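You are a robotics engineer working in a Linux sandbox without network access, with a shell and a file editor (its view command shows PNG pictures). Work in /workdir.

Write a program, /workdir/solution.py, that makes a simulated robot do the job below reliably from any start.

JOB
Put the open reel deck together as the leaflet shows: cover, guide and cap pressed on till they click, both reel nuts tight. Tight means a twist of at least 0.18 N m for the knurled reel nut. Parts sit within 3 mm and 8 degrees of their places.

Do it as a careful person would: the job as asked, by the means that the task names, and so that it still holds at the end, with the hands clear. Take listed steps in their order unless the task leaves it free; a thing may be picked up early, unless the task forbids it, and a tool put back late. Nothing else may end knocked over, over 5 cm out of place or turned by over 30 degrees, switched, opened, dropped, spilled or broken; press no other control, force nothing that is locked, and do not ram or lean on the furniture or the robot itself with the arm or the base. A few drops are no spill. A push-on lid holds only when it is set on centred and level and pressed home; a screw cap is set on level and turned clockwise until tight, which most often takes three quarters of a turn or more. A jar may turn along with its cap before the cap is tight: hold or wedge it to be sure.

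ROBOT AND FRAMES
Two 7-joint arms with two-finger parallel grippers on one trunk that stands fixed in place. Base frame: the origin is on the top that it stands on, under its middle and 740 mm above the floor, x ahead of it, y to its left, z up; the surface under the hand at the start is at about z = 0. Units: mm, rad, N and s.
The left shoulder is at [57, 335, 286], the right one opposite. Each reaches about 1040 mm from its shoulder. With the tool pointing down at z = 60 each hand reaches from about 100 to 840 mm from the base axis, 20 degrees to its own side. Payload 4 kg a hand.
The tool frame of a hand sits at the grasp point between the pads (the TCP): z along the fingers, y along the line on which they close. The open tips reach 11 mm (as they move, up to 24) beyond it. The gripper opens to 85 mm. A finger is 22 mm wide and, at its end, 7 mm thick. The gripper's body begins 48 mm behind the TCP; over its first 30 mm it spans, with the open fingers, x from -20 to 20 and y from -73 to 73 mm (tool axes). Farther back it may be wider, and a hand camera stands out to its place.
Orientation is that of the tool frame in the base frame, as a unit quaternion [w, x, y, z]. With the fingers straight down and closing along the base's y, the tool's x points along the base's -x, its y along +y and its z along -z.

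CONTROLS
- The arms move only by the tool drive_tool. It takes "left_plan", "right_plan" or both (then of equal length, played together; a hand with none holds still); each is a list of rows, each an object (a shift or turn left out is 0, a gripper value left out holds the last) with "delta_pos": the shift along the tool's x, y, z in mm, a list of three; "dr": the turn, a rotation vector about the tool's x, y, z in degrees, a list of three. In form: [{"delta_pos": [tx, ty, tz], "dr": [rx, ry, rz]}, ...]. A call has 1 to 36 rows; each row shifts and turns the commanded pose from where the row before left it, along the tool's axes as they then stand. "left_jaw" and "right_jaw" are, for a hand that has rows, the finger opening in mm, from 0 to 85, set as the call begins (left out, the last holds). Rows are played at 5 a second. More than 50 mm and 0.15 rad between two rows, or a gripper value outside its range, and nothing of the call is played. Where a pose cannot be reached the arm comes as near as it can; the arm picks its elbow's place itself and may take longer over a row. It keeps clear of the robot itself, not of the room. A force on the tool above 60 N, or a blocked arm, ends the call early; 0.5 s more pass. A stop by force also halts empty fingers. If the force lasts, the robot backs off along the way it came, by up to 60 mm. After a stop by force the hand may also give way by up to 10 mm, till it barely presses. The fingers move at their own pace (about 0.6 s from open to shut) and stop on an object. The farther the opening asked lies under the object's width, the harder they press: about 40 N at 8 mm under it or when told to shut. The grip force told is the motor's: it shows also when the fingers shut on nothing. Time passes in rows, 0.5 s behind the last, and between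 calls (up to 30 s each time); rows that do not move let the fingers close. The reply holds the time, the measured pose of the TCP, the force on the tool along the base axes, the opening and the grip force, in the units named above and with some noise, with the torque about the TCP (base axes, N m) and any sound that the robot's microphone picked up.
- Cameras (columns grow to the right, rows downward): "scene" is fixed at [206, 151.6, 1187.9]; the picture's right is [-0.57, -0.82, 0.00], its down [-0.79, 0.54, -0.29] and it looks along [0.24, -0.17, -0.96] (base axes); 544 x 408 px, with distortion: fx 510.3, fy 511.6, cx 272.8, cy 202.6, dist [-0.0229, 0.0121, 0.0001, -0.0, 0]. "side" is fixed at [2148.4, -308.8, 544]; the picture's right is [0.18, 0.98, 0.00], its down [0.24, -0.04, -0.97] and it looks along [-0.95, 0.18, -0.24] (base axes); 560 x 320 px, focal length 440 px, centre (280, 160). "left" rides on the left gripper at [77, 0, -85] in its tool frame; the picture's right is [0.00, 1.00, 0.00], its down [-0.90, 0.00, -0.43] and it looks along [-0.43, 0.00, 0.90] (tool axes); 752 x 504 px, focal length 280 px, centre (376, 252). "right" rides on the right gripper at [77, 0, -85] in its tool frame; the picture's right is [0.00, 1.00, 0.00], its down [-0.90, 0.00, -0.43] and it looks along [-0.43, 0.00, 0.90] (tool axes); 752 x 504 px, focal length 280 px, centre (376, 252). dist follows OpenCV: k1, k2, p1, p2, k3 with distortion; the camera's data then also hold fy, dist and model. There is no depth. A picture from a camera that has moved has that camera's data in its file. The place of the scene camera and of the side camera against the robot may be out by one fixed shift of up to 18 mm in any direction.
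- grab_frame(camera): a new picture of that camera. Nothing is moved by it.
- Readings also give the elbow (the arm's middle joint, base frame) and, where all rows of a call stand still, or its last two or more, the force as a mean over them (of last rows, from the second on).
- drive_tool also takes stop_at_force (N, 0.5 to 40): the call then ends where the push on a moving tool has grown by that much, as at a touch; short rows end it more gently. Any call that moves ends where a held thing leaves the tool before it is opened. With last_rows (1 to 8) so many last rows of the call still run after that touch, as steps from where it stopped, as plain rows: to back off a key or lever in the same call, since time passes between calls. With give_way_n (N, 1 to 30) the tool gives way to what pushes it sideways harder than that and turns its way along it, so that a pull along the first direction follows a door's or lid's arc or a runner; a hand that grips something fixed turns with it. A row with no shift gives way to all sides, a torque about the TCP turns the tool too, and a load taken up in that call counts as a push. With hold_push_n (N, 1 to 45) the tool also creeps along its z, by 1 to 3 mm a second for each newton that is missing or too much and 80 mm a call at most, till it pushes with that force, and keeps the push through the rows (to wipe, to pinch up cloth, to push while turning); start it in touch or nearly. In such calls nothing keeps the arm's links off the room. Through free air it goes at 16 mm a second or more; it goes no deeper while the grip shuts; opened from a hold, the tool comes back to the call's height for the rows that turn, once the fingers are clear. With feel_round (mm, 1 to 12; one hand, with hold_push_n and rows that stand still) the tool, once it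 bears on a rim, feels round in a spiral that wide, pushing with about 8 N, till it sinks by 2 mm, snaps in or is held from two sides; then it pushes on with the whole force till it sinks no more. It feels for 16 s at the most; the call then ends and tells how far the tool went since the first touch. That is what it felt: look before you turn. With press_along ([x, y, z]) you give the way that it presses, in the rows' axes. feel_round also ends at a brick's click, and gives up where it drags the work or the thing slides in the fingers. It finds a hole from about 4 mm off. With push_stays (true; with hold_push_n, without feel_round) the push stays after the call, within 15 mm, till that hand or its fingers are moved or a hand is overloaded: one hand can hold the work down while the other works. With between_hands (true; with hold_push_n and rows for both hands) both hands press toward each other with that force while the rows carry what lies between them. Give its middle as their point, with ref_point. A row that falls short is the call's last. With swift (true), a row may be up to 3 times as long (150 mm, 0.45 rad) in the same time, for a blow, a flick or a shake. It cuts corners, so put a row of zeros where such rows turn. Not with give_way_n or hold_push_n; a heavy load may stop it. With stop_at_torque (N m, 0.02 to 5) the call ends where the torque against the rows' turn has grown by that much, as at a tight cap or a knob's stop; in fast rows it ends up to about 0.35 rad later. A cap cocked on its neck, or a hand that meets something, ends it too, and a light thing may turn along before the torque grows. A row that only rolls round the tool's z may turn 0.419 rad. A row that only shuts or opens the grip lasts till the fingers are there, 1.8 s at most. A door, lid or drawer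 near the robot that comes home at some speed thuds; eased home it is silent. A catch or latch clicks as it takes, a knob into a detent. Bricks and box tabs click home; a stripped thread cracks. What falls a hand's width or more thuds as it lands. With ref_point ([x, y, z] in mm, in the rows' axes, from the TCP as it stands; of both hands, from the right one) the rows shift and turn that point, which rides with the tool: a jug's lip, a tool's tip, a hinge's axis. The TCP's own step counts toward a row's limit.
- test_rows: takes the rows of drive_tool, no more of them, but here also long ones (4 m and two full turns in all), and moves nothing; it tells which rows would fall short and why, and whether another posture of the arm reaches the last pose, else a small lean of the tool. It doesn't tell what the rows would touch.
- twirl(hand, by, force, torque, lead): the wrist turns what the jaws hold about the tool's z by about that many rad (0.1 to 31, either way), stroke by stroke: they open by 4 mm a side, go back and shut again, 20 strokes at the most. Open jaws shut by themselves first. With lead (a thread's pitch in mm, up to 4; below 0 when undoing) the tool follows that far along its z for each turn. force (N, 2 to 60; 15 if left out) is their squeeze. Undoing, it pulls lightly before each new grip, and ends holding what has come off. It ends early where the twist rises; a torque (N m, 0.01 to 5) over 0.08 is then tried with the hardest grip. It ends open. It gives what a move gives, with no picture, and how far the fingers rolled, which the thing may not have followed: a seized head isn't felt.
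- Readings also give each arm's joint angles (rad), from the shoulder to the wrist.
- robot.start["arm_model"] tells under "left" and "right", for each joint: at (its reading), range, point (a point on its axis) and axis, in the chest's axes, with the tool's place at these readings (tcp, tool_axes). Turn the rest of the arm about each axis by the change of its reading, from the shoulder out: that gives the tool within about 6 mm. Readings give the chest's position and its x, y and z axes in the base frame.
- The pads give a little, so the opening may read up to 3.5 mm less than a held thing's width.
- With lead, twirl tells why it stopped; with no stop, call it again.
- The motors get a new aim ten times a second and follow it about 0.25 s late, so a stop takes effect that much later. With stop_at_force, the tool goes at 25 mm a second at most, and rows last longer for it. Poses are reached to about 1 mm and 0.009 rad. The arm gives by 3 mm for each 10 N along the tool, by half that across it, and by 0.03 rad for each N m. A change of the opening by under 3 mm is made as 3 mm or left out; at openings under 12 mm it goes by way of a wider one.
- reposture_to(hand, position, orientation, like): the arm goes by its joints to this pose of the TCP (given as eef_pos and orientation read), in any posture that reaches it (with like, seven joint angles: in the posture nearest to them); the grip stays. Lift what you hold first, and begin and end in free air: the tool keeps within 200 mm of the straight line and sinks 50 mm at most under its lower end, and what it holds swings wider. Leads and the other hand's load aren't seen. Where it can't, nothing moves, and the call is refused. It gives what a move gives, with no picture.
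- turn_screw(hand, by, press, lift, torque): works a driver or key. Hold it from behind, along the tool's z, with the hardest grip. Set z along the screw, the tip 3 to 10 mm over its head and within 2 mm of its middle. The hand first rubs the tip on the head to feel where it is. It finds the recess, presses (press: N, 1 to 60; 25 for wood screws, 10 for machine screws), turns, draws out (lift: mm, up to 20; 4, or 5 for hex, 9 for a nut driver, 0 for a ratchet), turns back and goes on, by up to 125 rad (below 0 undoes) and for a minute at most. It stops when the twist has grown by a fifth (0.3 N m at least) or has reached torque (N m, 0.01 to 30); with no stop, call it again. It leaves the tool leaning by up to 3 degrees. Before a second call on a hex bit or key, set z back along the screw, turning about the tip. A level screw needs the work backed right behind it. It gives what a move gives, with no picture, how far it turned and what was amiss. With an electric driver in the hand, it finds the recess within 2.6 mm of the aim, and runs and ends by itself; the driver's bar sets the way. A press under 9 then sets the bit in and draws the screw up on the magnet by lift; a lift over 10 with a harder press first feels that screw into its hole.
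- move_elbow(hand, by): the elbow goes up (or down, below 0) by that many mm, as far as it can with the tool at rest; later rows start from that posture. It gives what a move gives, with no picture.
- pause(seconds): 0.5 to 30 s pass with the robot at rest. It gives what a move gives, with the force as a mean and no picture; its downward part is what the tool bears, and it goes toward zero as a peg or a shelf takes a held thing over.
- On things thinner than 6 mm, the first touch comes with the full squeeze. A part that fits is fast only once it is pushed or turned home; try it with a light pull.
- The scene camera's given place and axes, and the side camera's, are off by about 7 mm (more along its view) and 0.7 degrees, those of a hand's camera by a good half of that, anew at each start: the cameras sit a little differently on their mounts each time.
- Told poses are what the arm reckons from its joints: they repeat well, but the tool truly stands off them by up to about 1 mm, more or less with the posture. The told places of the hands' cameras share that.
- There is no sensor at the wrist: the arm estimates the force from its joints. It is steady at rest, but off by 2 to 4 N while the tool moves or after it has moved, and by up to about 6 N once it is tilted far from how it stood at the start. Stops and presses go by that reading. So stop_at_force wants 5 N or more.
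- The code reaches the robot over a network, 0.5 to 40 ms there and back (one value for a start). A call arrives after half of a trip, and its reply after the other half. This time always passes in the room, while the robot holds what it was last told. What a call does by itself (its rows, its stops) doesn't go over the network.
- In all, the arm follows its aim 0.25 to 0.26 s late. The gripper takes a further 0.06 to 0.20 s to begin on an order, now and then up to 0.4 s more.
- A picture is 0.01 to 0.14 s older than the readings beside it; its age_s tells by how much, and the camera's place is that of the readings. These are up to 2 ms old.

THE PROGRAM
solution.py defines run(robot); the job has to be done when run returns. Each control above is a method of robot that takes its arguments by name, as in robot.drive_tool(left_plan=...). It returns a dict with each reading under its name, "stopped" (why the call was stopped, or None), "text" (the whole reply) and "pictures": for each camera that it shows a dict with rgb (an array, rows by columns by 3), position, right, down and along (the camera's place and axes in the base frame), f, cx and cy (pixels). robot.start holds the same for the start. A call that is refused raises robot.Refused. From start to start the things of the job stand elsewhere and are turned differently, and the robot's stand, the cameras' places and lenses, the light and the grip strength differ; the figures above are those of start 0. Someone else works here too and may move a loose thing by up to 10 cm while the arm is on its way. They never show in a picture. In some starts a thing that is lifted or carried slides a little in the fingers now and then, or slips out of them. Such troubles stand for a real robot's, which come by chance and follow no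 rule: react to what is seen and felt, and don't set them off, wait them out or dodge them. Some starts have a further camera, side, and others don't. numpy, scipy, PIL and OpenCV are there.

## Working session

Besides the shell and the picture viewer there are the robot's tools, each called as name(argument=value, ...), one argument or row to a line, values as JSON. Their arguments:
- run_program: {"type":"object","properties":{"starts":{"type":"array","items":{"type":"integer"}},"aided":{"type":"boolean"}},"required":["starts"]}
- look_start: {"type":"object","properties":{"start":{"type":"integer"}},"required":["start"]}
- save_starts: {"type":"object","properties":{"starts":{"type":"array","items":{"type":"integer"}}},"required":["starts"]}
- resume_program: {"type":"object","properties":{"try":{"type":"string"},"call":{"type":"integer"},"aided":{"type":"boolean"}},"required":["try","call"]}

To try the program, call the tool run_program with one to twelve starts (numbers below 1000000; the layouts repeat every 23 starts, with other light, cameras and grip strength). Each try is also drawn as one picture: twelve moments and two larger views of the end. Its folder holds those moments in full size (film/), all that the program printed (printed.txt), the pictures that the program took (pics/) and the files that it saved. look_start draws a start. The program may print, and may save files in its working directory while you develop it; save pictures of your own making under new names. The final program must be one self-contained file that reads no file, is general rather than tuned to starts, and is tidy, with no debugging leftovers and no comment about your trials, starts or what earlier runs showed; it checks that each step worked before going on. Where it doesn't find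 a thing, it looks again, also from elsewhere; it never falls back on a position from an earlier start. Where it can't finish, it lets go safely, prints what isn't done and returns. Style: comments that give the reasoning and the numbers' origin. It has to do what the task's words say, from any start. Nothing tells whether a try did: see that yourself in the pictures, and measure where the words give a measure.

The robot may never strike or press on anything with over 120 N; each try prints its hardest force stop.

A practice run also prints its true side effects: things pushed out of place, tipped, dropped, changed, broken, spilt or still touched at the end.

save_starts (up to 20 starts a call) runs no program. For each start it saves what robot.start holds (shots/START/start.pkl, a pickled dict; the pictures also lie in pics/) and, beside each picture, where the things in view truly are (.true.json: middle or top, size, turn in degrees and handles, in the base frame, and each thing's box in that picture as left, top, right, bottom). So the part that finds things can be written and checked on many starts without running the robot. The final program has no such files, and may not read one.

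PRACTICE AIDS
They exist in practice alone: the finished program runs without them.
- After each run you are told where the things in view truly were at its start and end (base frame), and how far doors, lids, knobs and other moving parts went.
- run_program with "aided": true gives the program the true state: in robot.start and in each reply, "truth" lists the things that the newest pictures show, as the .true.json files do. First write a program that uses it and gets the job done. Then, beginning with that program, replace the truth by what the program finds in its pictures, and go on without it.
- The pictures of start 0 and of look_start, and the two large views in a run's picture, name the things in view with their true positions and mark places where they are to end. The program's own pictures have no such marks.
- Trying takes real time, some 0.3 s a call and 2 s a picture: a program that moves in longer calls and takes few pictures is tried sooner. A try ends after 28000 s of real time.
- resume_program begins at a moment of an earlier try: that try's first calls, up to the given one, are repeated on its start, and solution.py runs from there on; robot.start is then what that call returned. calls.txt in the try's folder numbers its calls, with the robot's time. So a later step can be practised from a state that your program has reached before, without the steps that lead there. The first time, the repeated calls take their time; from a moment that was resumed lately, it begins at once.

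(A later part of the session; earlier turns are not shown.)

```bash
cd /workdir; cat src/10_geometry.py src/20_robot_model.py src/30_vision.py
```

```text
import collections
import functools
import itertools

import cv2
import numpy as np
from scipy.spatial.transform import Rotation

# ---------------------------------------------------------------------------
# Geometry. A pose is a 4 x 4 matrix; most helpers also take stacks of them.
# ---------------------------------------------------------------------------

X, Y, Z = np.eye(3)
DEG = np.pi / 180
inv, norm = np.linalg.inv, np.linalg.norm


def unit(v):
    return v / (norm(v, axis=-1, keepdims=True) + 1e-12)


def pose(p=(0, 0, 0), R=np.eye(3)):
    p = np.asarray(p, float)
    T = np.zeros(np.broadcast_shapes(p.shape[:-1], R.shape[:-2]) + (4, 4))
    T[..., :3, :3], T[..., :3, 3], T[..., 3, 3] = R, p, 1
    return T


def turn(axis, angle=1.0):
    """The pose that only turns, by angle (rad) about axis."""
    vectors = np.asarray(angle, float)[..., None] * axis
    R = Rotation.from_rotvec(vectors.reshape(-1, 3)).as_matrix()
    return pose(R=R.reshape(vectors.shape + (3,)))


def frame(p, z, x=X + 1e-3 * Y):
    """The pose at p with that z axis, and its x axis as near to x as can be."""
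    z = unit(z)
    y = unit(np.cross(z, x))
    return pose(p, np.stack([np.cross(y, z), y, np.broadcast_to(z, y.shape)], -1))


def nudge(T, step):
    """T shifted by step[:3] and turned by step[3:] about its own origin, in base axes."""
    return pose(T[..., :3, 3] + step[..., :3], turn(step[..., 3:])[..., :3, :3] @ T[..., :3, :3])


def move(T, points):
    return points @ np.swapaxes(T[..., :3, :3], -1, -2) + T[..., None, :3, 3]


def place(T, *point):
    return T[:3, :3] @ np.array(point, float) + T[:3, 3]


def rotvec(T):
    return cv2.Rodrigues(np.ascontiguousarray(T[:3, :3]))[0].ravel()


def gap(A, B):
    """Distance (mm) and angle (rad) between two poses."""
    return norm(A[:3, 3] - B[:3, 3]), norm(rotvec(inv(A) @ B))


def straight(A, B, step, angle=0.12):
    """Poses on the straight way from A (left out) to B, at most step mm and angle rad apart."""
    distance, twist = gap(A, B)
    n = int(np.ceil(max(distance / step, twist / angle, 1)))
    share = np.arange(1, n + 1)[:, None] / n
    return list(nudge(A, share * np.r_[B[:3, 3] - A[:3, 3], rotvec(B @ inv(A))]))


def grid(*ranges):
    return np.stack(np.meshgrid(*ranges, indexing='ij'), -1).reshape(-1, len(ranges))


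class Solid:
    """A box, or a cylinder about its z axis: for clearances and for what hides what."""

    def __init__(self, T, half, is_round=False):
        self.T, self.half, self.is_round = T, np.asarray(half, float), is_round
        extent = np.abs(T[:3, :3]) @ self.half
        self.low, self.high, self.inward = T[:3, 3] - extent, T[:3, 3] + extent, inv(T)[:3].tolist()

    def moved(self, T):
        return Solid(T @ self.T, self.half, self.is_round)

    def distance(self, x, y, z):
        """Signed distance of points from the surface."""
        local = [a * x + b * y + c * z + d for a, b, c, d in self.inward]
        half = self.half.tolist()
        if self.is_round:
            over = [np.sqrt(local[0] ** 2 + local[1] ** 2) - half[0], np.abs(local[2]) - half[2]]
        else:
            over = [np.abs(c) - h for c, h in zip(local, half)]
        return np.sqrt(sum(np.maximum(d, 0) ** 2 for d in over)) + np.minimum(functools.reduce(np.maximum, over), 0)

    def entry(self, origin, rays):
        """The multiple of each ray at which it enters the solid; inf where it misses."""
        o, d = (origin - self.T[:3, 3]) @ self.T[:3, :3], rays @ self.T[:3, :3] + 1e-9
        a, b = (-self.half - o) / d, (self.half - o) / d
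        near, far = np.minimum(a, b).max(-1), np.maximum(a, b).min(-1)
        if self.is_round:
            flat = d[..., 0] ** 2 + d[..., 1] ** 2
            middle = -(d[..., :2] @ o[:2]) / flat
            square = middle ** 2 - (o[:2] @ o[:2] - self.half[0] ** 2) / flat
            chord = np.sqrt(np.maximum(square, 0))
            near, far = np.maximum(near, middle - chord), np.minimum(far, middle + chord)
        return np.where((near < far) & (far > 0), near, np.inf)

    def skin(self, step):
        """Points on the surface, about step apart."""
        ticks = [np.linspace(-h, h, int(np.ceil(2 * h / step)) + 1) for h in self.half]
        points = grid(*ticks)
        points = points[np.isclose(np.abs(points), self.half).any(1)]
        if self.is_round:
            flat = points[:, :2]
            flat *= (np.abs(flat).max(1) / (norm(flat, axis=1) + 1e-9))[:, None]
        return move(self.T, points)


def box(x0, x1, y0, y1, z0, z1):
    low, high = np.array([x0, y0, z0], float), np.array([x1, y1, z1], float)
    return Solid(pose((low + high) / 2), np.abs(high - low) / 2)


def rod(x, y, radius, z0, z1):
    return Solid(pose((x, y, (z0 + z1) / 2)), (radius, radius, abs(z1 - z0) / 2), True)


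def link(y0, z0, y1, z1, half_x, half_thickness):
    """A bar across x that runs from one point of the y-z plane to another."""
    a, b = np.array([0, y0, z0], float), np.array([0, y1, z1], float)
    return Solid(frame((a + b) / 2, b - a, X), (half_x, half_thickness, norm(b - a) / 2))


def clearance(balls, solids, enough=16.0):
    """Least room between balls (x, y, z, radius in the last axis) and solids, per set of balls;
    room beyond enough isn't measured."""
    sets = balls.reshape(-1, *balls.shape[-2:])
    x, y, z, radii = np.ascontiguousarray(np.moveaxis(sets, -1, 0), np.float32)
    low = np.stack([(c - radii).min(1) for c in (x, y, z)], 1) - enough
    high = np.stack([(c + radii).max(1) for c in (x, y, z)], 1) + enough
    room = np.full(len(sets), float(enough))
    for solid in solids:
        near = np.flatnonzero(((solid.high > low) & (solid.low < high)).all(1))
        if len(near):
            room[near] = np.minimum(room[near], (solid.distance(x[near], y[near], z[near]) - radii[near]).min(1))
    return room.reshape(balls.shape[:-2])


def balls_at(T, balls):
    points = move(T, balls[:, :3])
    return np.concatenate([points, np.broadcast_to(balls[:, 3:], points.shape[:-1] + (1,))], -1)


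def as_balls(points, radius=0.0):
    return np.column_stack([points, np.full(len(points), radius)])


# ---------------------------------------------------------------------------
# The robot's own shape and kinematics.
# ---------------------------------------------------------------------------

CAMERA_IN_TOOL = frame((77, 0, -85), np.array([-0.43, 0, 0.903]), Y)
WRIST = 309.5           # from the wrist's centre to the TCP, by the arm model
REACH = (262, 700)      # shoulder to wrist: the elbow's range allows 243 to 735
FULL_REACH = 724        # where it has to be: the elbow is then still bent by 20 degrees
JOINT_MARGIN = 0.04


def tip(width):
    """How far the finger tips reach beyond the TCP: they swing on 57.5 mm links, 11 to 24 mm."""
    return np.sqrt(57.5 ** 2 - (width / 2 - 5.5) ** 2) - 33


def finger_solids(width):
    """Each finger's pad, carrier, inner link and outer links at that opening, and the palm."""
    h, t = width / 2, tip(width)
    solids = []
    for s in (1, -1):
        solids += [box(-11, 11, s * h, s * (h + 7.5), t - 38, t),
                   link(s * (h + 7.5), t - 9, s * (h + 24), t - 51, 13.5, 7),
                   link(s * (h + 7), t - 42, s * 13, -80, 19.5, 7),
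                   link(s * (h + 24), t - 46, s * (55 + width / 8), -74, 19.5, 8)]
    return solids + [box(-20, 20, -30, 30, -80, -50)]


@functools.lru_cache(None)
def hand_balls(width):
    """The whole hand as balls in the tool frame: fine on the fingers, coarse behind them."""
    pads = [s.skin(6 if s.half[0] < 15 else 13) for s in finger_solids(width)]
    knuckles = [(0, y, -92, 24) for y in (-42, 0, 42)]
    body = [(0, 0, z, 46) for z in range(-120, -311, -27)]
    cameras = [(77, 0, -88, 31), (55, 0, -115, 26), (60, 26, -170, 30), (60, -26, -170, 30)]
    return np.vstack([as_balls(np.vstack(pads)), knuckles, body, cameras])


class Chain:
    """Forward and inverse kinematics of one arm, from robot.start['arm_model']."""

    def __init__(self, start, hand):
        model = start['arm_model'][hand]
        chest = pose(start['chest position'], np.array(start['chest axes'], float).T)
        self.zero, self.limits = np.array(model['at']), np.array(model['range'])
        self.points = move(chest, np.array(model['point']))
        self.axes = unit(np.array(model['axis']) @ chest[:3, :3].T)
        tool_axes = np.array(model['tool_axes'])
        self.tool = chest @ frame(model['tcp'], tool_axes[2], tool_axes[0])
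        self.shoulder = np.array([*self.points[0, :2], self.points[1, 2]])
        self.twists = np.zeros((7, 4, 4))
        self.twists[:, :3, :3] = np.cross(np.eye(3), self.axes[:, None])
        self.twists[:, :3, 3] = np.cross(self.points, self.axes)
        self.squares = self.twists @ self.twists

    def forward(self, q):
        """The tool's pose, and a point and the axis of each joint."""
        a = (q - self.zero)[:, None, None]
        T = np.eye(4) + np.sin(a) * self.twists + (1 - np.cos(a)) * self.squares
        for i in range(1, 7):
            T[i] = T[i - 1] @ T[i]
        points = (T[:, :3, :3] @ self.points[..., None])[..., 0] + T[:, :3, 3]
        return T[6] @ self.tool, points, (T[:, :3, :3] @ self.axes[..., None])[..., 0]

    def solve(self, goal, q, afresh=False):
        """Joints for goal by least motion from q, as drive_tool picks them; None if there are none.
        Afresh, the elbow stays straight up and the hand's roll may go either way round."""
        for _ in range(40):
            T, points, axes = self.forward(q)
            error = np.r_[(goal[:3, 3] - T[:3, 3]) / 300, rotvec(goal @ inv(T))]
            if norm(error) < 1e-3:
                if afresh:
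                    q[6] = (q[6] + np.pi) % (2 * np.pi) - np.pi
                inside = np.abs(q - self.limits.mean(1)) < np.ptp(self.limits, axis=1) / 2 - JOINT_MARGIN
                return q if inside.all() else None
            J = np.vstack([np.cross(axes, T[:3, 3] - points).T / 300, axes.T])
            if afresh:
                J[:, 2] = 0
            step = J.T @ np.linalg.solve(J @ J.T + 5e-4 * np.eye(6), error)
            q = q + step * min(1, 0.3 / (np.abs(step).max() + 1e-9))
        return None

    def reach(self, T):
        """The vector from the shoulder to the wrist for tool poses T."""
        return T[..., :3, 3] - WRIST * T[..., :3, 2] - self.shoulder

    def posture(self, goal):
        """Joints for goal with the elbow straight up; None if there are none."""
        out = self.reach(goal)
        if not REACH[0] - 8 < norm(out) < FULL_REACH + 4:
            return None
        q = np.array([np.arctan2(out[1], out[0]) * self.axes[0, 2], 0.6, 0, 1.5, 0, 1.0, 0])
        T, _, axes = self.forward(q)
        q[6] = rotvec(goal @ inv(T)) @ axes[6]
        return self.solve(goal, q, afresh=True)

    def link_balls(self, q):
        """Upper arm and forearm as balls; their housings are up to 110 mm thick."""
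        _, points, _ = self.forward(q)
        return as_balls(np.vstack([np.linspace(points[1], points[3], 12)[2:],
                                   np.linspace(points[3], points[5], 8)[1:]]), 55)


# ---------------------------------------------------------------------------
# Vision. Things are found by laying wire models of them on the pictures' edges,
# which light and colour cast hardly change.
# ---------------------------------------------------------------------------

class Wire:
    """Samples along a thing's edges. A row holds a point, the edge's direction there, the
    normals of the two faces that meet in it, and its weight when both faces are in view: low
    for a crease between like colours. On the outline it weighs 1."""

    def __init__(self, *pieces):
        self.rows = np.vstack(pieces).astype(np.float32)
        self.points, self.along = self.rows[:, 0:3], self.rows[:, 3:6]

    def thinned(self, count):
        return Wire(self.rows[::max(1, len(self.rows) // count)])

    def weights(self, eye):
        """How much each sample counts from eye, which is given in the thing's own frame."""
        first, second = (eye @ n.T > (self.points * n).sum(1)
                         for n in (self.rows[:, 6:9], self.rows[:, 9:12]))
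        return (first ^ second) + self.rows[:, 12] * (first & second)


def wire_rows(points, along, first, second, weight):
    return np.hstack([np.broadcast_to(a, (len(points), np.shape(a)[-1]))
                      for a in (points, along, first, second, [weight])])


def line(a, b, first=Z, second=Z, weight=1.0, step=4.0):
    a, b = np.array(a, float), np.array(b, float)
    n = max(2, round(norm(b - a) / step))
    return wire_rows(a + (np.arange(n)[:, None] + 0.5) / n * (b - a), unit(b - a), first, second, weight)


def ring(radius, z, first=90, second=90, weight=1.0, at=(0, 0), arc=(0, 360), step=3.0):
    """A circle round the z axis; the faces' normals are given as degrees above the level."""
    n = max(6, round(radius * (arc[1] - arc[0]) * DEG / step))
    a = (arc[0] + (np.arange(n) + 0.5) / n * (arc[1] - arc[0])) * DEG
    out = np.column_stack([np.cos(a), np.sin(a), 0 * a])
    faces = [np.cos(e * DEG) * out + np.sin(e * DEG) * Z for e in (first, second)]
    return wire_rows(radius * out + (*at, z), np.cross(Z, out), *faces, weight)


def flanks(radius, z0, z1):
    """A cylinder's side as 24 upright lines, of which only the two on the outline count."""
    def out(degrees):
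        return np.array([np.cos(degrees * DEG), np.sin(degrees * DEG), 0])
    return np.vstack([line(radius * out(a) + z0 * Z, radius * out(a) + z1 * Z,
                           out(a - 7.5), out(a + 7.5), 0) for a in range(0, 360, 15)])


def rectangle(x0, x1, y0, y1, z=0.0, step=4.0, face=None, weight=1.0):
    """A flat mark; or, with face, the edges between that face and the four sides."""
    corners = [(x0, y0, z), (x1, y0, z), (x1, y1, z), (x0, y1, z)]
    return np.vstack([line(corners[i], corners[(i + 1) % 4], Z if face is None else face,
                           Z if face is None else side, weight, step)
                      for i, side in enumerate((-Y, X, Y, -X))])


def block(x0, x1, y0, y1, z0, z1, step=4.0, weight=0.0):
    """All twelve edges of a box."""
    uprights = [line((x, y, z0), (x, y, z1), sx * X, sy * Y, weight, step)
                for x, sx in ((x0, -1), (x1, 1)) for y, sy in ((y0, -1), (y1, 1))]
    return np.vstack([rectangle(x0, x1, y0, y1, z1, step, Z, weight),
                      rectangle(x0, x1, y0, y1, z0, step, -Z, weight), *uprights])


class View:
    """One picture, with its camera and what is worked out from it."""

    COARSE = 4      # the map of what hides what has a quarter of the picture's resolution

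    def __init__(self, picture, lens=None, own=()):
        self.K = np.array([[picture['f'], 0, picture['cx']],
                           [0, picture.get('fy', picture['f']), picture['cy']], [0, 0, 1]])
        self.rgb = np.ascontiguousarray(picture['rgb'])
        if 'dist' in picture:
            self.rgb = cv2.undistort(self.rgb, self.K, np.asarray(picture['dist'], float))
        self.told = frame(picture['position'], picture['along'], picture['right'])
        self.lens, self.own = lens or Lens(), own
        self.fields, self.hidden_from = {}, None
        self.shade([])

    @property
    def T(self):
        return self.told @ self.lens.mount

    def shade(self, solids):
        """Note for each pixel the depth from which these solids, or the own hand, hide things."""
        rows, columns = (np.arange(0, n + self.COARSE, self.COARSE) for n in self.rgb.shape[:2])
        pixels = grid(rows, columns, [1])[:, [1, 0, 2]]
        rays = pixels @ inv(self.K).T @ self.T[:3, :3].T
        depth = np.full(len(rays), 1e4)
        for solid in [*solids, *(s.moved(self.told @ inv(CAMERA_IN_TOOL)) for s in self.own)]:
            depth = np.minimum(depth, solid.entry(self.T[:3, 3], rays) + 3)
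        depth = depth.reshape(len(rows), len(columns)).astype(np.float32)
        depth[[0, -2, -1]] = depth[:, [0, -2, -1]] = 0
        self.hidden_from = cv2.erode(depth, np.ones((3, 3)))

    def gradients(self):
        """Colour gradients along x and y as shares of the brightness around, and their noise."""
        image = cv2.GaussianBlur(self.rgb.astype(np.float32), (0, 0), 0.7)
        level = cv2.GaussianBlur(image.mean(2), (0, 0), 6)[..., None] + 30
        gx, gy = (cv2.Scharr(image, -1, dx, 1 - dx) / (32 * level) for dx in (1, 0))
        return gx, gy, max(0.008, 2.5 * np.median(np.hypot(gx, gy)[::5, ::5].max(2)))

    def field(self, blur):
        """Thin edges as doubled-angle directions, spread over blur pixels; 1 on an edge."""
        if blur not in self.fields:
            gx, gy, noise = self.gradients()
            edges = cv2.Canny(*(np.int16(g * 1e4) for g in (gx, gy)), noise * 1e4, noise * 1.5e4,
                              L2gradient=True) > 0
            along = np.dstack([(gy * gy - gx * gx).sum(2), -2 * (gx * gy).sum(2)])
            along *= (edges / (norm(along, axis=2) + 3 * noise ** 2))[..., None]
            spread = cv2.GaussianBlur(along, (0, 0), blur) * blur * 2.5
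            self.fields[blur] = (spread / np.maximum(1, norm(spread, axis=2))[..., None]).astype(np.float16)
        return self.fields[blur].astype(np.float32)

    def colours(self):
        """How well each pixel fits each class of colour, from 0 to 1. Colours are taken against
        the deck's plate; the bounds lie midway between what the parts, boards and table show."""
        if 'colours' not in self.fields:
            image = cv2.GaussianBlur(self.rgb.astype(np.float32), (0, 0), 1) * self.lens.gains.astype(np.float32)
            red, green, blue = np.log(image + 0.05).transpose(2, 0, 1)
            light, ruddy, golden = image.mean(2), red - green, green - blue

            def above(value, bound, width):
                return np.clip((value - bound) / width + 0.5, 0, 1)
            grey = above(0.3, ruddy, 0.15) * above(ruddy, -0.12, 0.1) * above(0.35, golden, 0.25)
            classes = dict(teal=above(-0.05, ruddy, 0.1), dark=grey * above(0.52, light, 0.25),
                           steel=grey * above(light, 0.36, 0.15), red=above(ruddy, 0.6, 0.3),
                           brass=above(golden, 0.36, 0.2) * above(0.5, ruddy, 0.2))
            self.fields['colours'] = {name: np.uint8(255 * fit) for name, fit in classes.items()}
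        return self.fields['colours']

    def project(self, T, points):
        """Pixels and depths of points that are given in the frames T."""
        M = (self.K @ (inv(self.T) @ T)[..., :3, :]).astype(np.float32 if T.ndim > 2 else float)
        seen = points @ np.swapaxes(M[..., :3], -1, -2) + M[..., None, :, 3]
        return seen[..., :2] / np.maximum(seen[..., 2:], 1), seen[..., 2]

    @staticmethod
    def sample(image, pixels):
        flat = np.clip(pixels, -9, 9999).reshape(-1, pixels.shape[-2], 2).astype(np.float32)
        return cv2.remap(image, flat, None, cv2.INTER_LINEAR).reshape(pixels.shape[:-1] + image.shape[2:])

    def shows(self, pixels, depth):
        return (depth > 20) & (depth < self.sample(self.hidden_from, pixels / self.COARSE))

    def outline(self, wire, T):
        """The wire's samples as pixels, their directions in the picture, and their weights."""
        pixels, depth = self.project(T, wire.points)
        along = unit(self.project(T, wire.points + wire.along)[0] - pixels)
        return pixels, along, wire.weights(self.eye(T)) * self.shows(pixels, depth)

    def eye(self, T):
        """The camera's place in the frames T."""
        return ((self.T[:3, 3] - T[..., :3, 3])[..., None] * T[..., :3, :3]).sum(-2).astype(np.float32)

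    def pair_up(self, wire, T, reach, gradients):
        """For each sample in view, the picture's edge within reach pixels across it."""
        pixels, along, weight = self.outline(wire, T)
        keep = weight > 0
        if not keep.any():
            return np.zeros((0, 3)), np.zeros((0, 2)), np.zeros((0, 2)), np.zeros(0)
        pixels, along, weight = pixels[keep], along[keep], weight[keep]
        across = along[:, ::-1] * (1, -1)
        offsets = np.arange(-reach - 0.5, reach + 0.6, 0.5)
        probes = pixels[:, None] + offsets[:, None] * across[:, None]
        gx, gy = (self.sample(g, probes) for g in gradients[:2])
        rise, slant = (norm(gx * d[:, :1, None] + gy * d[:, 1:, None], axis=2) for d in (across, along))
        before, here, after = rise[:, :-2], rise[:, 1:-1], rise[:, 2:]
        is_edge = (here >= before) & (here > after) & (here > 1.5 * gradients[2]) & (here > 1.7 * slant[:, 1:-1])
        merit = is_edge * np.sqrt(here) * np.exp(-(offsets[1:-1] / reach) ** 2)
        best = np.arange(len(merit)), merit.argmax(1)
        fraction = 0.5 * (before - after)[best] / np.minimum((before - 2 * here + after)[best], -1e-9)
        found = pixels + (offsets[1:-1][best[1]] + 0.5 * np.clip(fraction, -1, 1))[:, None] * across
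        return wire.points[keep], found, across, weight * np.where(is_edge[best], 1, -1)


class Lens:
    """What is learnt about one camera: how it sits on its mount, and its colour cast."""

    def __init__(self):
        self.mount, self.gains = np.eye(4), np.full(3, 1 / 150)


def match(wire, poses, views, blur):
    """For each pose, the share of the wire's visible samples that lie on like-directed edges.
    Hits count only as far as they run in several directions, or any straight edge would pass for
    a disc seen edge on. A quarter of a view's worth of misses is added, so that a glimpse doesn't
    score high."""
    def all_round(weight, doubled):
        total = weight.sum(1).clip(0)
        return np.sqrt((total ** 2 - (np.einsum('ps,psk->pk', weight, doubled) ** 2).sum(1)).clip(0))
    hits, seen = np.zeros((2, len(poses)))
    for view in views:
        field = view.field(blur)
        for i in range(0, len(poses), 1000):
            pixels, along, weight = view.outline(wire, poses[i:i + 1000])
            x, y = along[..., 0], along[..., 1]
            doubled = np.stack([x * x - y * y, 2 * x * y], -1)
            hits[i:i + 1000] += all_round(weight * np.einsum('psk,psk->ps', view.sample(field, pixels), doubled), doubled)
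            seen[i:i + 1000] += all_round(weight, doubled)
    return hits / (seen + 0.25 * wire.weights(np.array([200, 0, 400], np.float32)).sum())


def tint(patches, poses, views):
    """For each pose, the share of the visible samples of patches (colour: Wire) that have their colour."""
    hits, seen = np.zeros((2, len(poses)))
    for view, (colour, patch), i in itertools.product(views, patches.items(), range(0, len(poses), 4000)):
        pixels, depth = view.project(poses[i:i + 4000], patch.points)
        weight = patch.weights(view.eye(poses[i:i + 4000])) * view.shows(pixels, depth)
        hits[i:i + 4000] += (weight * view.sample(view.colours()[colour], pixels)).sum(1) / 255
        seen[i:i + 4000] += weight.sum(1)
    return hits / (seen + 0.5)


def climb(score, starts, spread, rounds=6, tries=60):
    """Improve each start by random steps (six spreads: mm and rad) that shrink round by round."""
    random, best = np.random.default_rng(0), np.array(starts)
    for k in range(rounds):
        steps = random.normal(size=(len(best), tries, 6)) * spread * 0.7 ** k
        steps[:, 0] = 0
        poses = nudge(best[:, None], steps)
        scores = score(poses.reshape(-1, 4, 4)).reshape(len(best), tries)
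        best = poses[np.arange(len(best)), scores.argmax(1)]
    order = np.argsort(-scores.max(1))
    return best[order], scores.max(1)[order]


def refine(wire, T, views, spread, reaches=(4, 2.5, 1.5), lens=None, as_seen=None):
    """Fit the pose to a fraction of a pixel, T with that spread being the belief beforehand;
    with lens, fit that camera's mount as well (the task gives it about 4 mm and 0.4 degrees);
    as_seen may tell, view by view, where to look for the edges at first.
    Returns the pose and the share of the visible samples that end within a pixel of an edge."""
    spread = np.r_[spread, [4, 4, 8, 0.01, 0.01, 0.01] if lens else []] + 1e-6
    x, mount = np.zeros(len(spread)), lens.mount if lens else None
    gradients = [view.gradients() for view in views]

    def misfit(x):
        if lens:
            lens.mount = mount @ nudge(np.eye(4), x[6:])
        now = nudge(T, x[:6])
        return np.concatenate([((view.project(now, points)[0] - found) * across).sum(1)
                               for view, (points, found, across, _) in zip(views, pairs)])

    for reach in reaches:
        guesses, as_seen = as_seen or [nudge(T, x[:6])] * len(views), None
        pairs = [v.pair_up(wire, guess, min(reach, 5), g) for v, guess, g in zip(views, guesses, gradients)]
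        weight = np.concatenate([p[3] for p in pairs])
        for _ in range(3):
            error = misfit(x)
            J = np.column_stack([(misfit(x + d) - error) / 1e-3 for d in np.diag(spread) * 1e-3])
            trust = np.maximum(weight, 0) / (1 + (3 * error / reach) ** 2) ** 2
            x = x - spread * np.linalg.solve(J.T * trust @ J + np.eye(len(x)), J.T * trust @ error + x / spread)
        error = misfit(x)
    return nudge(T, x[:6]), np.maximum(weight, 0) @ (np.abs(error) < 1) / (np.abs(weight).sum() + 3)
```

```bash
cd /workdir; cat src/40_models.py src/50_world.py
```

```text
# ---------------------------------------------------------------------------
# The things of the job, as measured on them (mm). The deck's frame has x to the right, y to
# the back and its origin in the middle of the top plate; a part's origin is its centre.
# ---------------------------------------------------------------------------

PLATE = 68.0            # height of the deck's top plate over the table
BOARD = 9.0             # thickness of the two boards
SUPPLY, TAKE_UP, GUIDE_POST, ROLLER_POST, HEADS = (-80, 50), (80, 50), (-85, -56), (78, -64), (0, -53)

DECK_MARKS = [ring(31, 0.9, at=SUPPLY, step=5), ring(31, 0.9, at=TAKE_UP, step=5),              # grey discs
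              rectangle(-133.5, -82.5, -112.5, -87.5, 0.9), rectangle(-136, -80, -115, -85, 0.9),   # meter
              block(-31.6, 31.6, -66.5, -39.4, 0.9, 6.9)]                                       # head plate
DECK_FINE = Wire(*DECK_MARKS)
DECK_WIRE = Wire(*(marks[::2] for marks in DECK_MARKS), rectangle(-54, 54, -116, -100.3, 3, 8),
                 *(line((x, -122, 2), (x, 125, 2), step=10) for x in (-165, -152, 152, 165)),
                 *(line((-152, y, 0), (152, y, 0), step=14) for y in (-122, 125)))
DECK_BODY = [box(-165, 165, -126, 129, -PLATE, 0), box(-165, -152, -126, 129, 0, 4),
             box(152, 165, -126, 129, 0, 4)]
DECK_FITTINGS = [box(-58, 58, -120, -96, 0, 12),                # the keys, with room to spare
                 box(-32, 32, -67, -39, 0, 15), rod(67, -50, 3.5, 0, 15)]           # heads, capstan
POSTS = {SUPPLY: rod(*SUPPLY, 4.5, 0, 38), TAKE_UP: rod(*TAKE_UP, 4.5, 0, 38),
         GUIDE_POST: rod(*GUIDE_POST, 4, 0, 14), ROLLER_POST: rod(*ROLLER_POST, 4.5, 0, 22.5)}

# A board's frame lies on the table; its reel sits on a post toward its +y end.
BOARD_WIRE = Wire(block(-95, 95, -155, 155, 0, BOARD, step=10))
BOARD_BODY = box(-95, 95, -155, 155, 0, BOARD)
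BOARD_POSTS = [rod(0, 75, 13, 0, 44), rod(0, 75, 4.5, 0, 54),
               *(rod(x, y, 4, 0, 18) for x, y in ((-45.5, -38), (45.5, -38), (-45.5, -114), (59, -114)))]
REEL_STAND = (0, 75, 50)

# The leaflet leans back on its stand; the arms have to pass over its top edge.
LEAFLET_CORNERS = [(-210, -95, 2), (210, -95, 2), (210, 58, 264), (-210, 58, 264)]
LEAFLET_WIRE = Wire(*(line(LEAFLET_CORNERS[i - 1], LEAFLET_CORNERS[i], Z, -Y, step=20) for i in range(4)))
LEAFLET_BODY = [link(-93, 0, 62, 264, 212, 6), box(-212, 212, -95, 100, 0, 8)]

# The camera pole between the arms, with the lever of its clamp.
POLE = [rod(0, 0, 60, 0, 1200), box(-100, 115, -35, 35, 0, 145)]


def reel_wire():
    """The upper flange with its three windows; spokes point to 90, 210 and 330 degrees."""
    rows = [ring(63.5, 6, 90, 0, step=7), ring(63.5, -6, 0, 0, step=7), ring(4.5, 6)]
    window = np.vstack([ring(54.5, 6, arc=(-11, 71), step=6), ring(20.5, 6, arc=(-2, 62)),
                        *(line(*(place(turn(Z, a * DEG), r, side * half, 6) for r, half in ((19, 9.5), (51, 17))))
                          for a, side in ((-30, 1), (90, -1)))])
    for k in range(3):
        R = turn(Z, k * 120 * DEG)[:3, :3]
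        rows.append(np.column_stack([window[:, :12].reshape(-1, 3).dot(R.T).reshape(-1, 12), window[:, 12]]))
    return Wire(*rows)


REEL_WIRE = reel_wire()


class Kind:
    """A sort of part: its body, its edges, its patches of colour and the score that these usually
    reach on it; the most pitch (degrees) of a grip in which it can be fitted, and the turns about
    its axis in which it may end."""

    def __init__(self, body, wire, patches, usual, width=None, either_way_up=False, most_pitch=45,
                 turns=range(0, 360, 15)):
        self.body, self.wire, self.patches, self.usual = body, wire, patches, usual
        self.either_way_up, self.most_pitch, self.turns = either_way_up, most_pitch, turns
        self.width, self.height = width or 2 * body.half[1], 2 * body.half[2]
        self.least_width = self.width - 5       # the pads give by up to 3.5 mm
        self.balls = as_balls(body.skin(max(5, body.half[0] / 5)))

    def opening(self, width, tight):
        """The opening at which the fingers pass a part of that width; a reel's window leaves little room."""
        return min(85, width + (7 if tight or self is REEL else 16))


def turned(radius, half, *details, crease=0.5):
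    """The wire of a cylinder, with further details."""
    return Wire(ring(radius, half, 90, 0, crease), ring(radius, -half, -90, 0, crease),
                flanks(radius, -half, half), *details)


def on_faces(radius, half, step=3.0):
    return np.vstack([ring(radius, half, step=step), ring(radius, -half, -90, -90, step=step)])


def on_side(radius, z):
    return ring(radius, z, 0, 0, step=8)


COVER = Kind(box(-35.5, 35.5, -17.5, 17.5, -12, 12),
             Wire(block(-35.2, 35.2, -17.3, 17.3, -12, 12, weight=0.5),
                  rectangle(-28, 28, -1.6, 1.6, 12, weight=0.5),                            # the stripe on top
                  *(line((-32, y, -12), (32, y, -12), -Z, -Z, 0.5) for y in (-14.3, 14.3))),  # the walls, from below
             dict(teal=Wire(*(line(a - 30 * X, a + 30 * X, n, n, step=15) for n in (Z, -Z, Y, -Y)
                              for a in (n * (0, 17.5, 12) + np.cross(n, X) * s * (0, 10, 6) for s in (1, -1))))),
             0.6, most_pitch=15, turns=(0, 180))
ROLLER = Kind(rod(0, 0, 13, -7, 7), turned(12.9, 6.6, on_faces(4.4, 6.8), on_faces(6.7, 7), crease=0.2),
              dict(dark=Wire(on_faces(10, 7, 8), on_side(13, 0))), 0.72, either_way_up=True)
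GUIDE = Kind(rod(0, 0, 12, -9, 9),
             Wire(ring(11.9, 8.8, 90, 0, 0.6), ring(11.9, -8.7, -90, 0, 0.6), ring(11.8, 5, 0, 0, 0.5),
                  ring(11.8, -5, 0, 0, 0.5), flanks(10, -4, 4)),
             dict(brass=Wire(on_faces(8, 9, 8), on_side(10, 0))), 0.52)
CAP = Kind(rod(0, 0, 9.5, -6.5, 6.5),
           Wire(ring(9.3, 4.9, 65, 0, step=1.5), ring(9.3, -6.3, -90, -90, step=2), ring(9.3, -6.3, 0, 0, 0.7),
                flanks(9.5, -6, 4.5), ring(3.8, -6.3, -90, -90, step=2)),
           dict(steel=Wire(ring(5, 6, step=5), ring(7, -6.5, -90, -90, step=7))), 0.48)
PLATTER = Kind(rod(0, 0, 26, -7, 7), turned(25.8, 6.7, on_faces(4.6, 7, 2)),
               dict(dark=Wire(on_faces(12, 7, 12), on_faces(22, 7, 14))), 0.68, either_way_up=True)
NUT = Kind(rod(0, 0, 14, -8.5, 8.5),
           Wire(ring(12.3, 8.1, 90, 0, 0.7), ring(13.8, -8.3, -90, 0, 0.6), ring(12.6, -4, 0, 0), flanks(12.7, -4, 8),
                on_faces(3.3, 8, 1.5)),
           dict(steel=Wire(ring(8, 8.5, step=5)), dark=Wire(ring(9, -8.5, -90, -90, step=6), on_side(13.5, -6.3))),
           0.66, width=25, most_pitch=0)
REEL = Kind(rod(0, 0, 63.5, -6, 6), REEL_WIRE, dict(red=Wire(on_faces(59, 6, 15), on_faces(13, 6, 10))),
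            0.68, width=10, either_way_up=True, most_pitch=30, turns=(0, 120, 240))


class Seat:
    """A part's place on the deck: on which post, its underside how high, and whether it clicks."""

    def __init__(self, kind, at, level, post_top, clicks=False):
        self.T, self.rise, self.clicks = pose((*at, level + kind.height / 2)), post_top - level, clicks


# The leaflet's steps by their numbers; within a step the order is free.
STEPS = [(2, 'head cover', COVER, Seat(COVER, HEADS, 0, 15, clicks=True)),
         (3, 'pinch roller', ROLLER, Seat(ROLLER, ROLLER_POST, 1.5, 22.5)),
         (3, 'tape guide', GUIDE, Seat(GUIDE, GUIDE_POST, 1.5, 14, clicks=True)),
         (4, 'roller cap', CAP, Seat(CAP, ROLLER_POST, 16, 22.5, clicks=True)),
         (5, 'supply platter', PLATTER, Seat(PLATTER, SUPPLY, 2, 38)),
         (5, 'take-up platter', PLATTER, Seat(PLATTER, TAKE_UP, 2, 38)),
         (6, 'silver reel', REEL, Seat(REEL, SUPPLY, 16, 38)),
         (6, 'red reel', REEL, Seat(REEL, TAKE_UP, 16, 38)),
         (7, 'supply nut', NUT, Seat(NUT, SUPPLY, 28, 38)),
         (7, 'take-up nut', NUT, Seat(NUT, TAKE_UP, 28, 38))]


# ---------------------------------------------------------------------------
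# What is known about the table.
# ---------------------------------------------------------------------------

class Part:
    """One part: where it is (None while that isn't known) and whether it is on the deck yet."""

    def __init__(self, step, name, kind, seat):
        self.step, self.name, self.kind, self.seat = step, name, kind, seat
        self.T, self.last_seen, self.fitted = None, None, False
        self.seen_by = None         # the arm that has measured T from close by
        self.shunned = []           # poses of the hand from which a grip has failed

    def solid(self):
        return self.kind.body.moved(self.T)

    def lose(self, T):
        """It is no longer where it was known to be, at T."""
        self.T, self.last_seen, self.seen_by = None, T[:3, 3], None


class World:
    """Poses of everything found so far, and the solids that follow from them."""

    def __init__(self):
        self.deck, self.leaflet, self.boards, self.arms = None, None, [], []
        self.parts = [Part(*step) for step in STEPS]

    def known(self, without=()):
        return [part for part in self.parts if part.T is not None and part not in without]

    def arms_near(self, point):
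        return sorted(self.arms, key=lambda arm: norm(arm.chain.shoulder - point))

    def blinds(self, without=()):
        """What may hide a part from a camera."""
        solids = [rod(*arm.chain.shoulder[:2], 48, 0, 340) for arm in self.arms]
        if self.deck is not None:
            solids += [s.moved(self.deck) for s in DECK_BODY]
        if self.leaflet is not None:
            solids.append(LEAFLET_BODY[0].moved(self.leaflet))
        return solids + [part.solid() for part in self.known(without)]

    def shaded(self, views, *without):
        """The views, told what hides what; the parts that are looked for hide nothing."""
        for view in views:
            view.shade(self.blinds(without))
        return views

    def obstacles(self, arm, without=(), links=False):
        """What that arm's hand, or its links, must keep clear of."""
        # Until the leaflet, the tallest thing on the table, is found, it may be anywhere.
        solids = [box(-3000, 3000, -3000, 3000, -500, 265 if self.leaflet is None else 0), *POLE]
        for other in self.arms:
            if other is not arm:
                solids += other.as_solids()
            if other is not arm or not links:
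                solids.append(rod(*other.chain.shoulder[:2], 52, 0, 350))
        if self.leaflet is not None:
            solids += [s.moved(self.leaflet) for s in LEAFLET_BODY]
        if self.deck is not None:
            solids += [s.moved(self.deck) for s in (*DECK_BODY, *DECK_FITTINGS, *POSTS.values())]
        for board in self.boards:
            solids += [s.moved(board) for s in (BOARD_BODY, *BOARD_POSTS)]
        return solids + [part.solid() for part in self.known(without)]
```

```bash
cd /workdir; cat src/60_arm.py src/70_survey.py
```

```text
# ---------------------------------------------------------------------------
# Moving an arm clear of everything that is known.
# ---------------------------------------------------------------------------

class Trouble(Exception):
    """A step did not go as planned."""


class GiveUp(Exception):
    """The job cannot be finished."""


class Arm:
    """One arm with its gripper and camera."""

    ROOM = 14           # mm kept between the hand and anything else on the way
    LINK_ROOM = 4       # the links' balls are roomy already

    def __init__(self, robot, hand, world):
        self.robot, self.hand, self.world = robot, hand, world
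        self.chain, self.lens = Chain(robot.start, hand), Lens()
        self.deck = None            # the deck's pose by this arm's own reckoning
        self.held = None            # the part in the fingers ...
        self.in_hand = None         # ... and its pose in the tool frame
        self.snapped = False        # whether a snap was heard since this was last cleared
        self.note(robot.start)
        self.aim = self.T           # the commanded pose, from which the rows count
        self.jaw = self.width

    def note(self, reply):
        w, x, y, z = reply[self.hand + '_orientation']
        self.T = pose(reply[self.hand + '_eef_pos'], Rotation.from_quat([x, y, z, w]).as_matrix())
        self.q = np.array(reply[self.hand + '_joint angles'])
        self.width, self.force = reply[self.hand + '_width'], np.array(reply[self.hand + '_ft_force'])
        self.reply = reply
        return reply

    def call(self, control, **arguments):
        try:
            reply = self.note(getattr(self.robot, control)(**arguments))
        except self.robot.Refused as refusal:
            raise Trouble(f'{control} was refused: {refusal}') from None
        self.snapped |= 'heard: snap' in reply['text']
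        if reply['stopped'] or control != 'drive_tool' or 'hold_push_n' in arguments:
            self.aim = self.T
        if self.held and self.jaw == 0 and (self.width < self.held.kind.least_width
                                            or 'left the tool' in (reply['stopped'] or '')):
            part, self.held = self.held, None
            part.lose(self.T @ self.in_hand)
            raise Trouble(f'the {part.name} left the fingers')
        return reply

    def drive(self, poses, jaw=None, **options):
        """Play poses as rows; returns why the arm stopped early, or None."""
        if jaw is not None:
            self.jaw = options[self.hand + '_jaw'] = float(np.clip(jaw, 0, 85))
        for i in range(0, len(poses), 36):
            rows = []
            for T in poses[i:i + 36]:
                step, self.aim = inv(self.aim) @ T, T
                rows.append({'delta_pos': step[:3, 3].tolist(), 'dr': (rotvec(step) / DEG).tolist()})
            stopped = self.call('drive_tool', **{self.hand + '_plan': rows}, **options)['stopped']
            if stopped:
                return stopped
        return None

    def grip(self, jaw):
        """Set the opening and wait for the fingers, which may start 0.6 s late."""
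        self.drive([self.aim] * 3, jaw)

    def shut(self):
        self.drive([self.aim] * 6, 0)

    def release(self, opening):
        """Open the fingers and draw them straight back."""
        if self.held:
            self.held.lose(self.T @ self.in_hand)
        self.held = None
        self.grip(opening)
        self.glide(backed_off(self.aim))

    def glide(self, goal, step=12, **options):
        return self.drive(straight(self.aim, goal, step), **options)

    def trim(self, goal, within=0.4):
        """Even out what is left between the measured pose and goal, in free air."""
        for _ in range(3):
            distance, angle = gap(self.T, goal)
            if distance < within and angle < within / 50:
                return
            if distance > 2 or angle > 0.02:
                self.aim = self.T
                self.glide(goal)
            else:
                self.drive([self.aim @ inv(self.T) @ goal] * 2)
                self.aim = goal

    def look(self):
        picture = self.robot.grab_frame(camera=self.hand)['pictures'][self.hand]
        return View(picture, self.lens, finger_solids(self.width))

    # -- planning

    def balls(self):
        hand = hand_balls(round(self.width))
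        return np.vstack([hand, balls_at(self.in_hand, self.held.kind.balls)]) if self.held else hand

    def as_solids(self):
        """This arm as an obstacle for the other one."""
        _, points, _ = self.chain.forward(self.q)
        spine = [points[1], points[3], points[5], place(self.T, 0, 0, 25)]
        return [Solid(frame((a + b) / 2, b - a), (r, r, norm(b - a) / 2 + 30), True)
                for a, b, r in zip(spine, spine[1:], (65, 65, 110))]

    def follow(self, q, poses):
        """The postures that the arm will take along poses, if they are in reach and its links stay clear."""
        postures = []
        for T in poses:
            q = self.chain.solve(T, q)
            if q is None:
                return None
            postures.append(q)
        links = np.array([self.chain.link_balls(q) for q in postures])
        return postures if clearance(links, self.world.obstacles(self, links=True)).min() > self.LINK_ROOM else None

    def raised(self, T, height):
        """T lifted to that height, and drawn in or out as far as the arm's reach asks."""
        T = pose(Z * max(0, height - T[2, 3])) @ T
        out = self.chain.reach(T)
        level = np.sqrt(max(np.clip(norm(out), *REACH) ** 2 - out[2] ** 2, 1e4))
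        return pose(unit(out * (1, 1, 0)) * (level - norm(out[:2]))) @ T

    def route(self, goal, q=None, start=None, balls=None, solids=None):
        """Poses to goal: up, across by the joints, down; as low as is clear. None if no way is."""
        q, start = (self.q, self.aim) if q is None else (q, start)
        balls = self.balls() if balls is None else balls
        solids = solids or self.world.obstacles(self)
        ends = clearance(balls_at(np.array([start, goal]), balls), solids)
        step = 22 if self.held else 40
        for height in (0, 120, 160, 210, 280, 350):
            a, b = self.raised(start, height), self.raised(goal, height)
            up = self.follow(q, straight(start, a, step))
            far = self.chain.posture(b)
            if up is None or far is None:
                continue
            n = int(np.abs(far - up[-1]).max() / 0.05) + 2
            across = [self.chain.forward(q)[0] for q in np.linspace(up[-1], far, n)[1:-1]]
            fine = [start]
            for T in [a, *across, b, goal]:
                fine += straight(fine[-1], T, 8, 0.04)
            fine = np.array(fine)
            # Near the ends the way may be as narrow as the ends themselves are.
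            away = [norm(fine[:, :3, 3] - T[:3, 3], axis=1) for T in (start, goal)]
            need = np.minimum(self.ROOM, np.minimum(*(e - 0.7 + 0.1 * d for e, d in zip(ends, away))))
            if (clearance(balls_at(fine[::2], balls), solids) < need[::2]).any():
                continue
            path = eased(fine, step)
            if self.follow(q, path):
                return path
        return None

    def travel(self, *goals):
        """Go through free air to the first of goals to which there is a way; from the rest pose, if need be."""
        path = next(filter(None, map(self.route, goals)), None)
        if path is None:
            self.retire()
            path = next(filter(None, map(self.route, goals)), None)
        if path is None:
            raise Trouble(f'the {self.hand} arm finds no clear way')
        stopped = self.drive(path + path[-1:] * 3)      # still rows, for the arm to come to rest
        if stopped:
            raise Trouble(stopped)
        self.trim(path[-1], 2)

    def straighten(self, goal):
        """Go to goal by the joints, with the elbow up: least-motion moves let it wander off."""
        q = self.chain.posture(goal)
        if q is not None:
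            x, y, z, w = Rotation.from_matrix(goal[:3, :3]).as_quat()
            self.call('reposture_to', hand=self.hand, position=goal[:3, 3].tolist(),
                      orientation=[w, x, y, z], like=q.tolist())

    def rest_pose(self):
        """High, turned out to the arm's own side and with the wrist's roll in mid range."""
        out = turn(Z, np.sign(self.chain.shoulder[1]) * 25 * DEG)[:3, 0]
        return frame((self.chain.shoulder * (1, 1, 0) + 400 * out + 370 * Z), -Z, out)

    def retire(self):
        """Go to the rest pose; if no planned way leads there, straight up and then by the joints."""
        rest = self.rest_pose()
        if gap(self.T, rest)[0] < 20:
            return
        path = self.route(rest)
        if path is None or self.drive(path):
            self.glide(self.raised(self.T, rest[2, 3]), 25, stop_at_force=20)
        if path is None or abs(self.q[2]) > 0.2 or gap(self.T, rest)[0] > 20:
            self.straighten(rest)

    def viewpoints(self, target, distance, earlier=(), slant=10, fresh_roll=False, along=None):
        """Poses within reach from which the camera sees target above the fingers, the best first: about
        slant degrees off the vertical, from another side than the earlier views, and near at hand."""
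        polar, azimuth, roll = (grid([1, 15, 28, 42, 55], np.arange(0, 360, 30), np.arange(0, 360, 30)) * DEG).T
        toward = np.column_stack([np.sin(polar) * np.cos(azimuth), np.sin(polar) * np.sin(azimuth), np.cos(polar)])
        sight = frame(target + distance * toward, -toward) @ turn(Z, roll)
        poses = sight @ inv(CAMERA_IN_TOOL @ turn(X, 10 * DEG))
        out = self.chain.reach(poses)
        cost = (np.abs(polar / DEG - slant) / 12 + 3 * (1 + poses[:, 2, 2])
                - 0.3 * poses[:, :3, 0] @ self.T[:3, 0] - 0.3 * (poses[:, :3, 0] * unit(out)).sum(1))
        for view in earlier:
            cost += 2.5 * np.maximum(0, 1 - norm(toward - unit(view.T[:3, 3] - target), axis=1) / 0.6)
            if fresh_roll:
                cost += 2 * np.maximum(0, poses[:, :3, 1] @ view.T[:3, 0]) ** 2
        if along is not None:
            cost += 12 * (0.6 - np.abs(toward @ along)).clip(0)
        for solid in self.world.blinds():
            cost += 3 * (solid.entry(target, toward) < distance)
        cost[(norm(out, axis=1) < REACH[0]) | (norm(out, axis=1) > REACH[1])] = np.inf
        balls, solids = self.balls(), self.world.obstacles(self)
        for i in np.argsort(cost)[:np.isfinite(cost).sum()]:
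            if clearance(balls_at(poses[i], balls), solids, 30) > self.ROOM + 6:
                q = self.chain.posture(poses[i])
                if q is not None and abs(q[6]) < 2.7 and abs(q[5]) > 0.15 and self.follow(q, [poses[i]]):
                    yield poses[i]

    def take_turn(self):
        """Only one arm is over the table at a time."""
        for other in self.world.arms:
            if other is not self:
                other.retire()

    def look_at(self, target, distance, earlier=(), **wishes):
        self.take_turn()
        self.travel(*itertools.islice(self.viewpoints(target, distance, earlier, **wishes), 8))
        return self.look()


def eased(poses, step):
    """Pick rows from closely spaced poses, at most step mm apart and gentler at both ends."""
    cost = np.cumsum([0] + [max(d / step, a / 0.11) for d, a in map(gap, poses[:-1], poses[1:])])
    rows, last = [], 0
    while last < len(poses) - 1:
        pace = min(1, 0.3 + 0.4 * min(cost[last], cost[-1] - cost[last]))
        last = max(last + 1, np.searchsorted(cost, cost[last] + pace, 'right') - 1)
        rows.append(poses[last])
    return rows


# ---------------------------------------------------------------------------
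# Finding the deck, the leaflet and the boards.
# ---------------------------------------------------------------------------

LEVEL = np.array([1, 1, 0, 0, 0, 0.008])    # spread of a thing that only shifts and turns on a level


def level_poses(T, xs, ys, degrees):
    """A grid of shifts and turns in the frame T."""
    g = grid(xs, ys, degrees)
    return T @ pose(g * (1, 1, 0)) @ turn(Z, g[:, 2] * DEG)


def search(wire, poses, views, step):
    """The best of poses, which lie about step mm apart, improved; and its score."""
    scores = match(wire.thinned(60), poses, views, 3)
    best, score = climb(lambda T: match(wire, T, views, 1.5), poses[np.argsort(-scores)[:25]], LEVEL * step / 2)
    return best[0], score[0]


def find_deck(robot, world):
    """Roughly from the scene camera, or else from a hand; the deck's wire scores about 0.65
    on the deck and up to 0.45 elsewhere."""
    poses = level_poses(pose(PLATE * Z), np.arange(200, 850, 12), np.arange(-450, 450, 12), np.arange(0, 360, 6))
    world.deck, score = search(DECK_WIRE, poses, [View(robot.grab_frame(camera='scene')['pictures']['scene'])], 12)
    for arm in world.arms:
        if score > 0.5:
            return
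        world.deck = None
        view = arm.look_at(np.array([480, 0.2 * arm.chain.shoulder[1], PLATE]), 450)
        arm.retire()
        world.deck, score = search(DECK_WIRE, poses, [view], 12)
    if score < 0.4:
        raise Trouble('the deck was not found')


def calibrate(deck, views, lens):
    """Fit the deck and the camera's mount together. Till then each picture shows the deck
    somewhere else, by up to 15 mm, so its edges are first looked for view by view."""
    as_seen = []
    for view in views:
        view.shade([])
        near = deck @ pose(grid(*[np.arange(-20, 21, 4)] * 3))
        starts = near[np.argsort(-match(DECK_WIRE, near, [view], 3))[:8]]
        best, _ = climb(lambda T: match(DECK_WIRE, T, [view], 1.5), starts, np.array([2, 2, 2, 0.005, 0.005, 0.01]))
        as_seen.append(best[0])
    return refine(DECK_FINE, deck, views, (8, 8, 0.1, 0.002, 0.002, 0.03), (40, 5, 3, 2, 1.5), lens, as_seen)


def white_balance(deck, views, lens):
    """Take the deck's plate, most of which is bare, as this camera's white."""
    plate = grid(np.arange(-140, 141, 8), np.arange(-80, 116, 8), [0.0])
    colours = []
    for view in views:
        pixels, depth = view.project(deck, plate)
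        colours.append(view.sample(view.rgb, pixels)[view.shows(pixels, depth)])
    lens.gains = 1 / np.median(np.vstack(colours), 0)


def survey_deck(arm, world):
    """Look at the deck from several sides and with several rolls of the hand: that gives both
    its pose, as this arm reckons, and how the camera sits on its mount."""
    views = [arm.look_at(place(world.deck, 0, 0, 0), 400)]
    near = np.arange(-48, 49, 6)
    world.deck, _ = search(DECK_WIRE, level_poses(world.deck, near, near, np.arange(-4, 5, 2)), views, 6)
    if world.leaflet is None:
        front = [views[0]]
        for x in (-80, 80):
            front.append(arm.look_at(place(world.deck, x, 200, 40), 420, front, slant=30))
        poses = level_poses(world.deck @ pose(-PLATE * Z), np.arange(-160, 161, 10), np.arange(220, 481, 10),
                            np.arange(-36, 37, 3))
        world.leaflet, _ = search(LEAFLET_WIRE, poses, front, 10)
    for _ in range(4):
        views.append(arm.look_at(place(world.deck, 0, -10, 0), 240, views, slant=42, fresh_roll=True))
    arm.deck, share = calibrate(world.deck, views, arm.lens)
    if share < 0.6:     # nine in ten of the samples find their edge when the fit is right
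        raise Trouble(f'the {arm.hand} camera does not make out the deck')
    white_balance(arm.deck, views, arm.lens)
    world.deck = arm.deck


def survey_side(arm, world, side):
    """Four pictures that cover the table on one side of the deck (side is -1 or 1)."""
    return [arm.look_at(place(world.deck, side * x, y, -PLATE), 300)
            for x, y in ((265, -105), (430, -105), (430, 105), (265, 105))]


def find_board(world, side, views):
    """The board on that side. Its wire is the same both ways round; its reel stands toward the back."""
    poses = level_poses(world.deck @ pose(-PLATE * Z), side * np.arange(250, 430, 6), np.arange(-150, 151, 6),
                        np.arange(-24, 25, 2))
    board, _ = search(BOARD_WIRE, poses, world.shaded(views), 6)
    return refine(BOARD_WIRE, board, views, 3 * LEVEL)[0]
```

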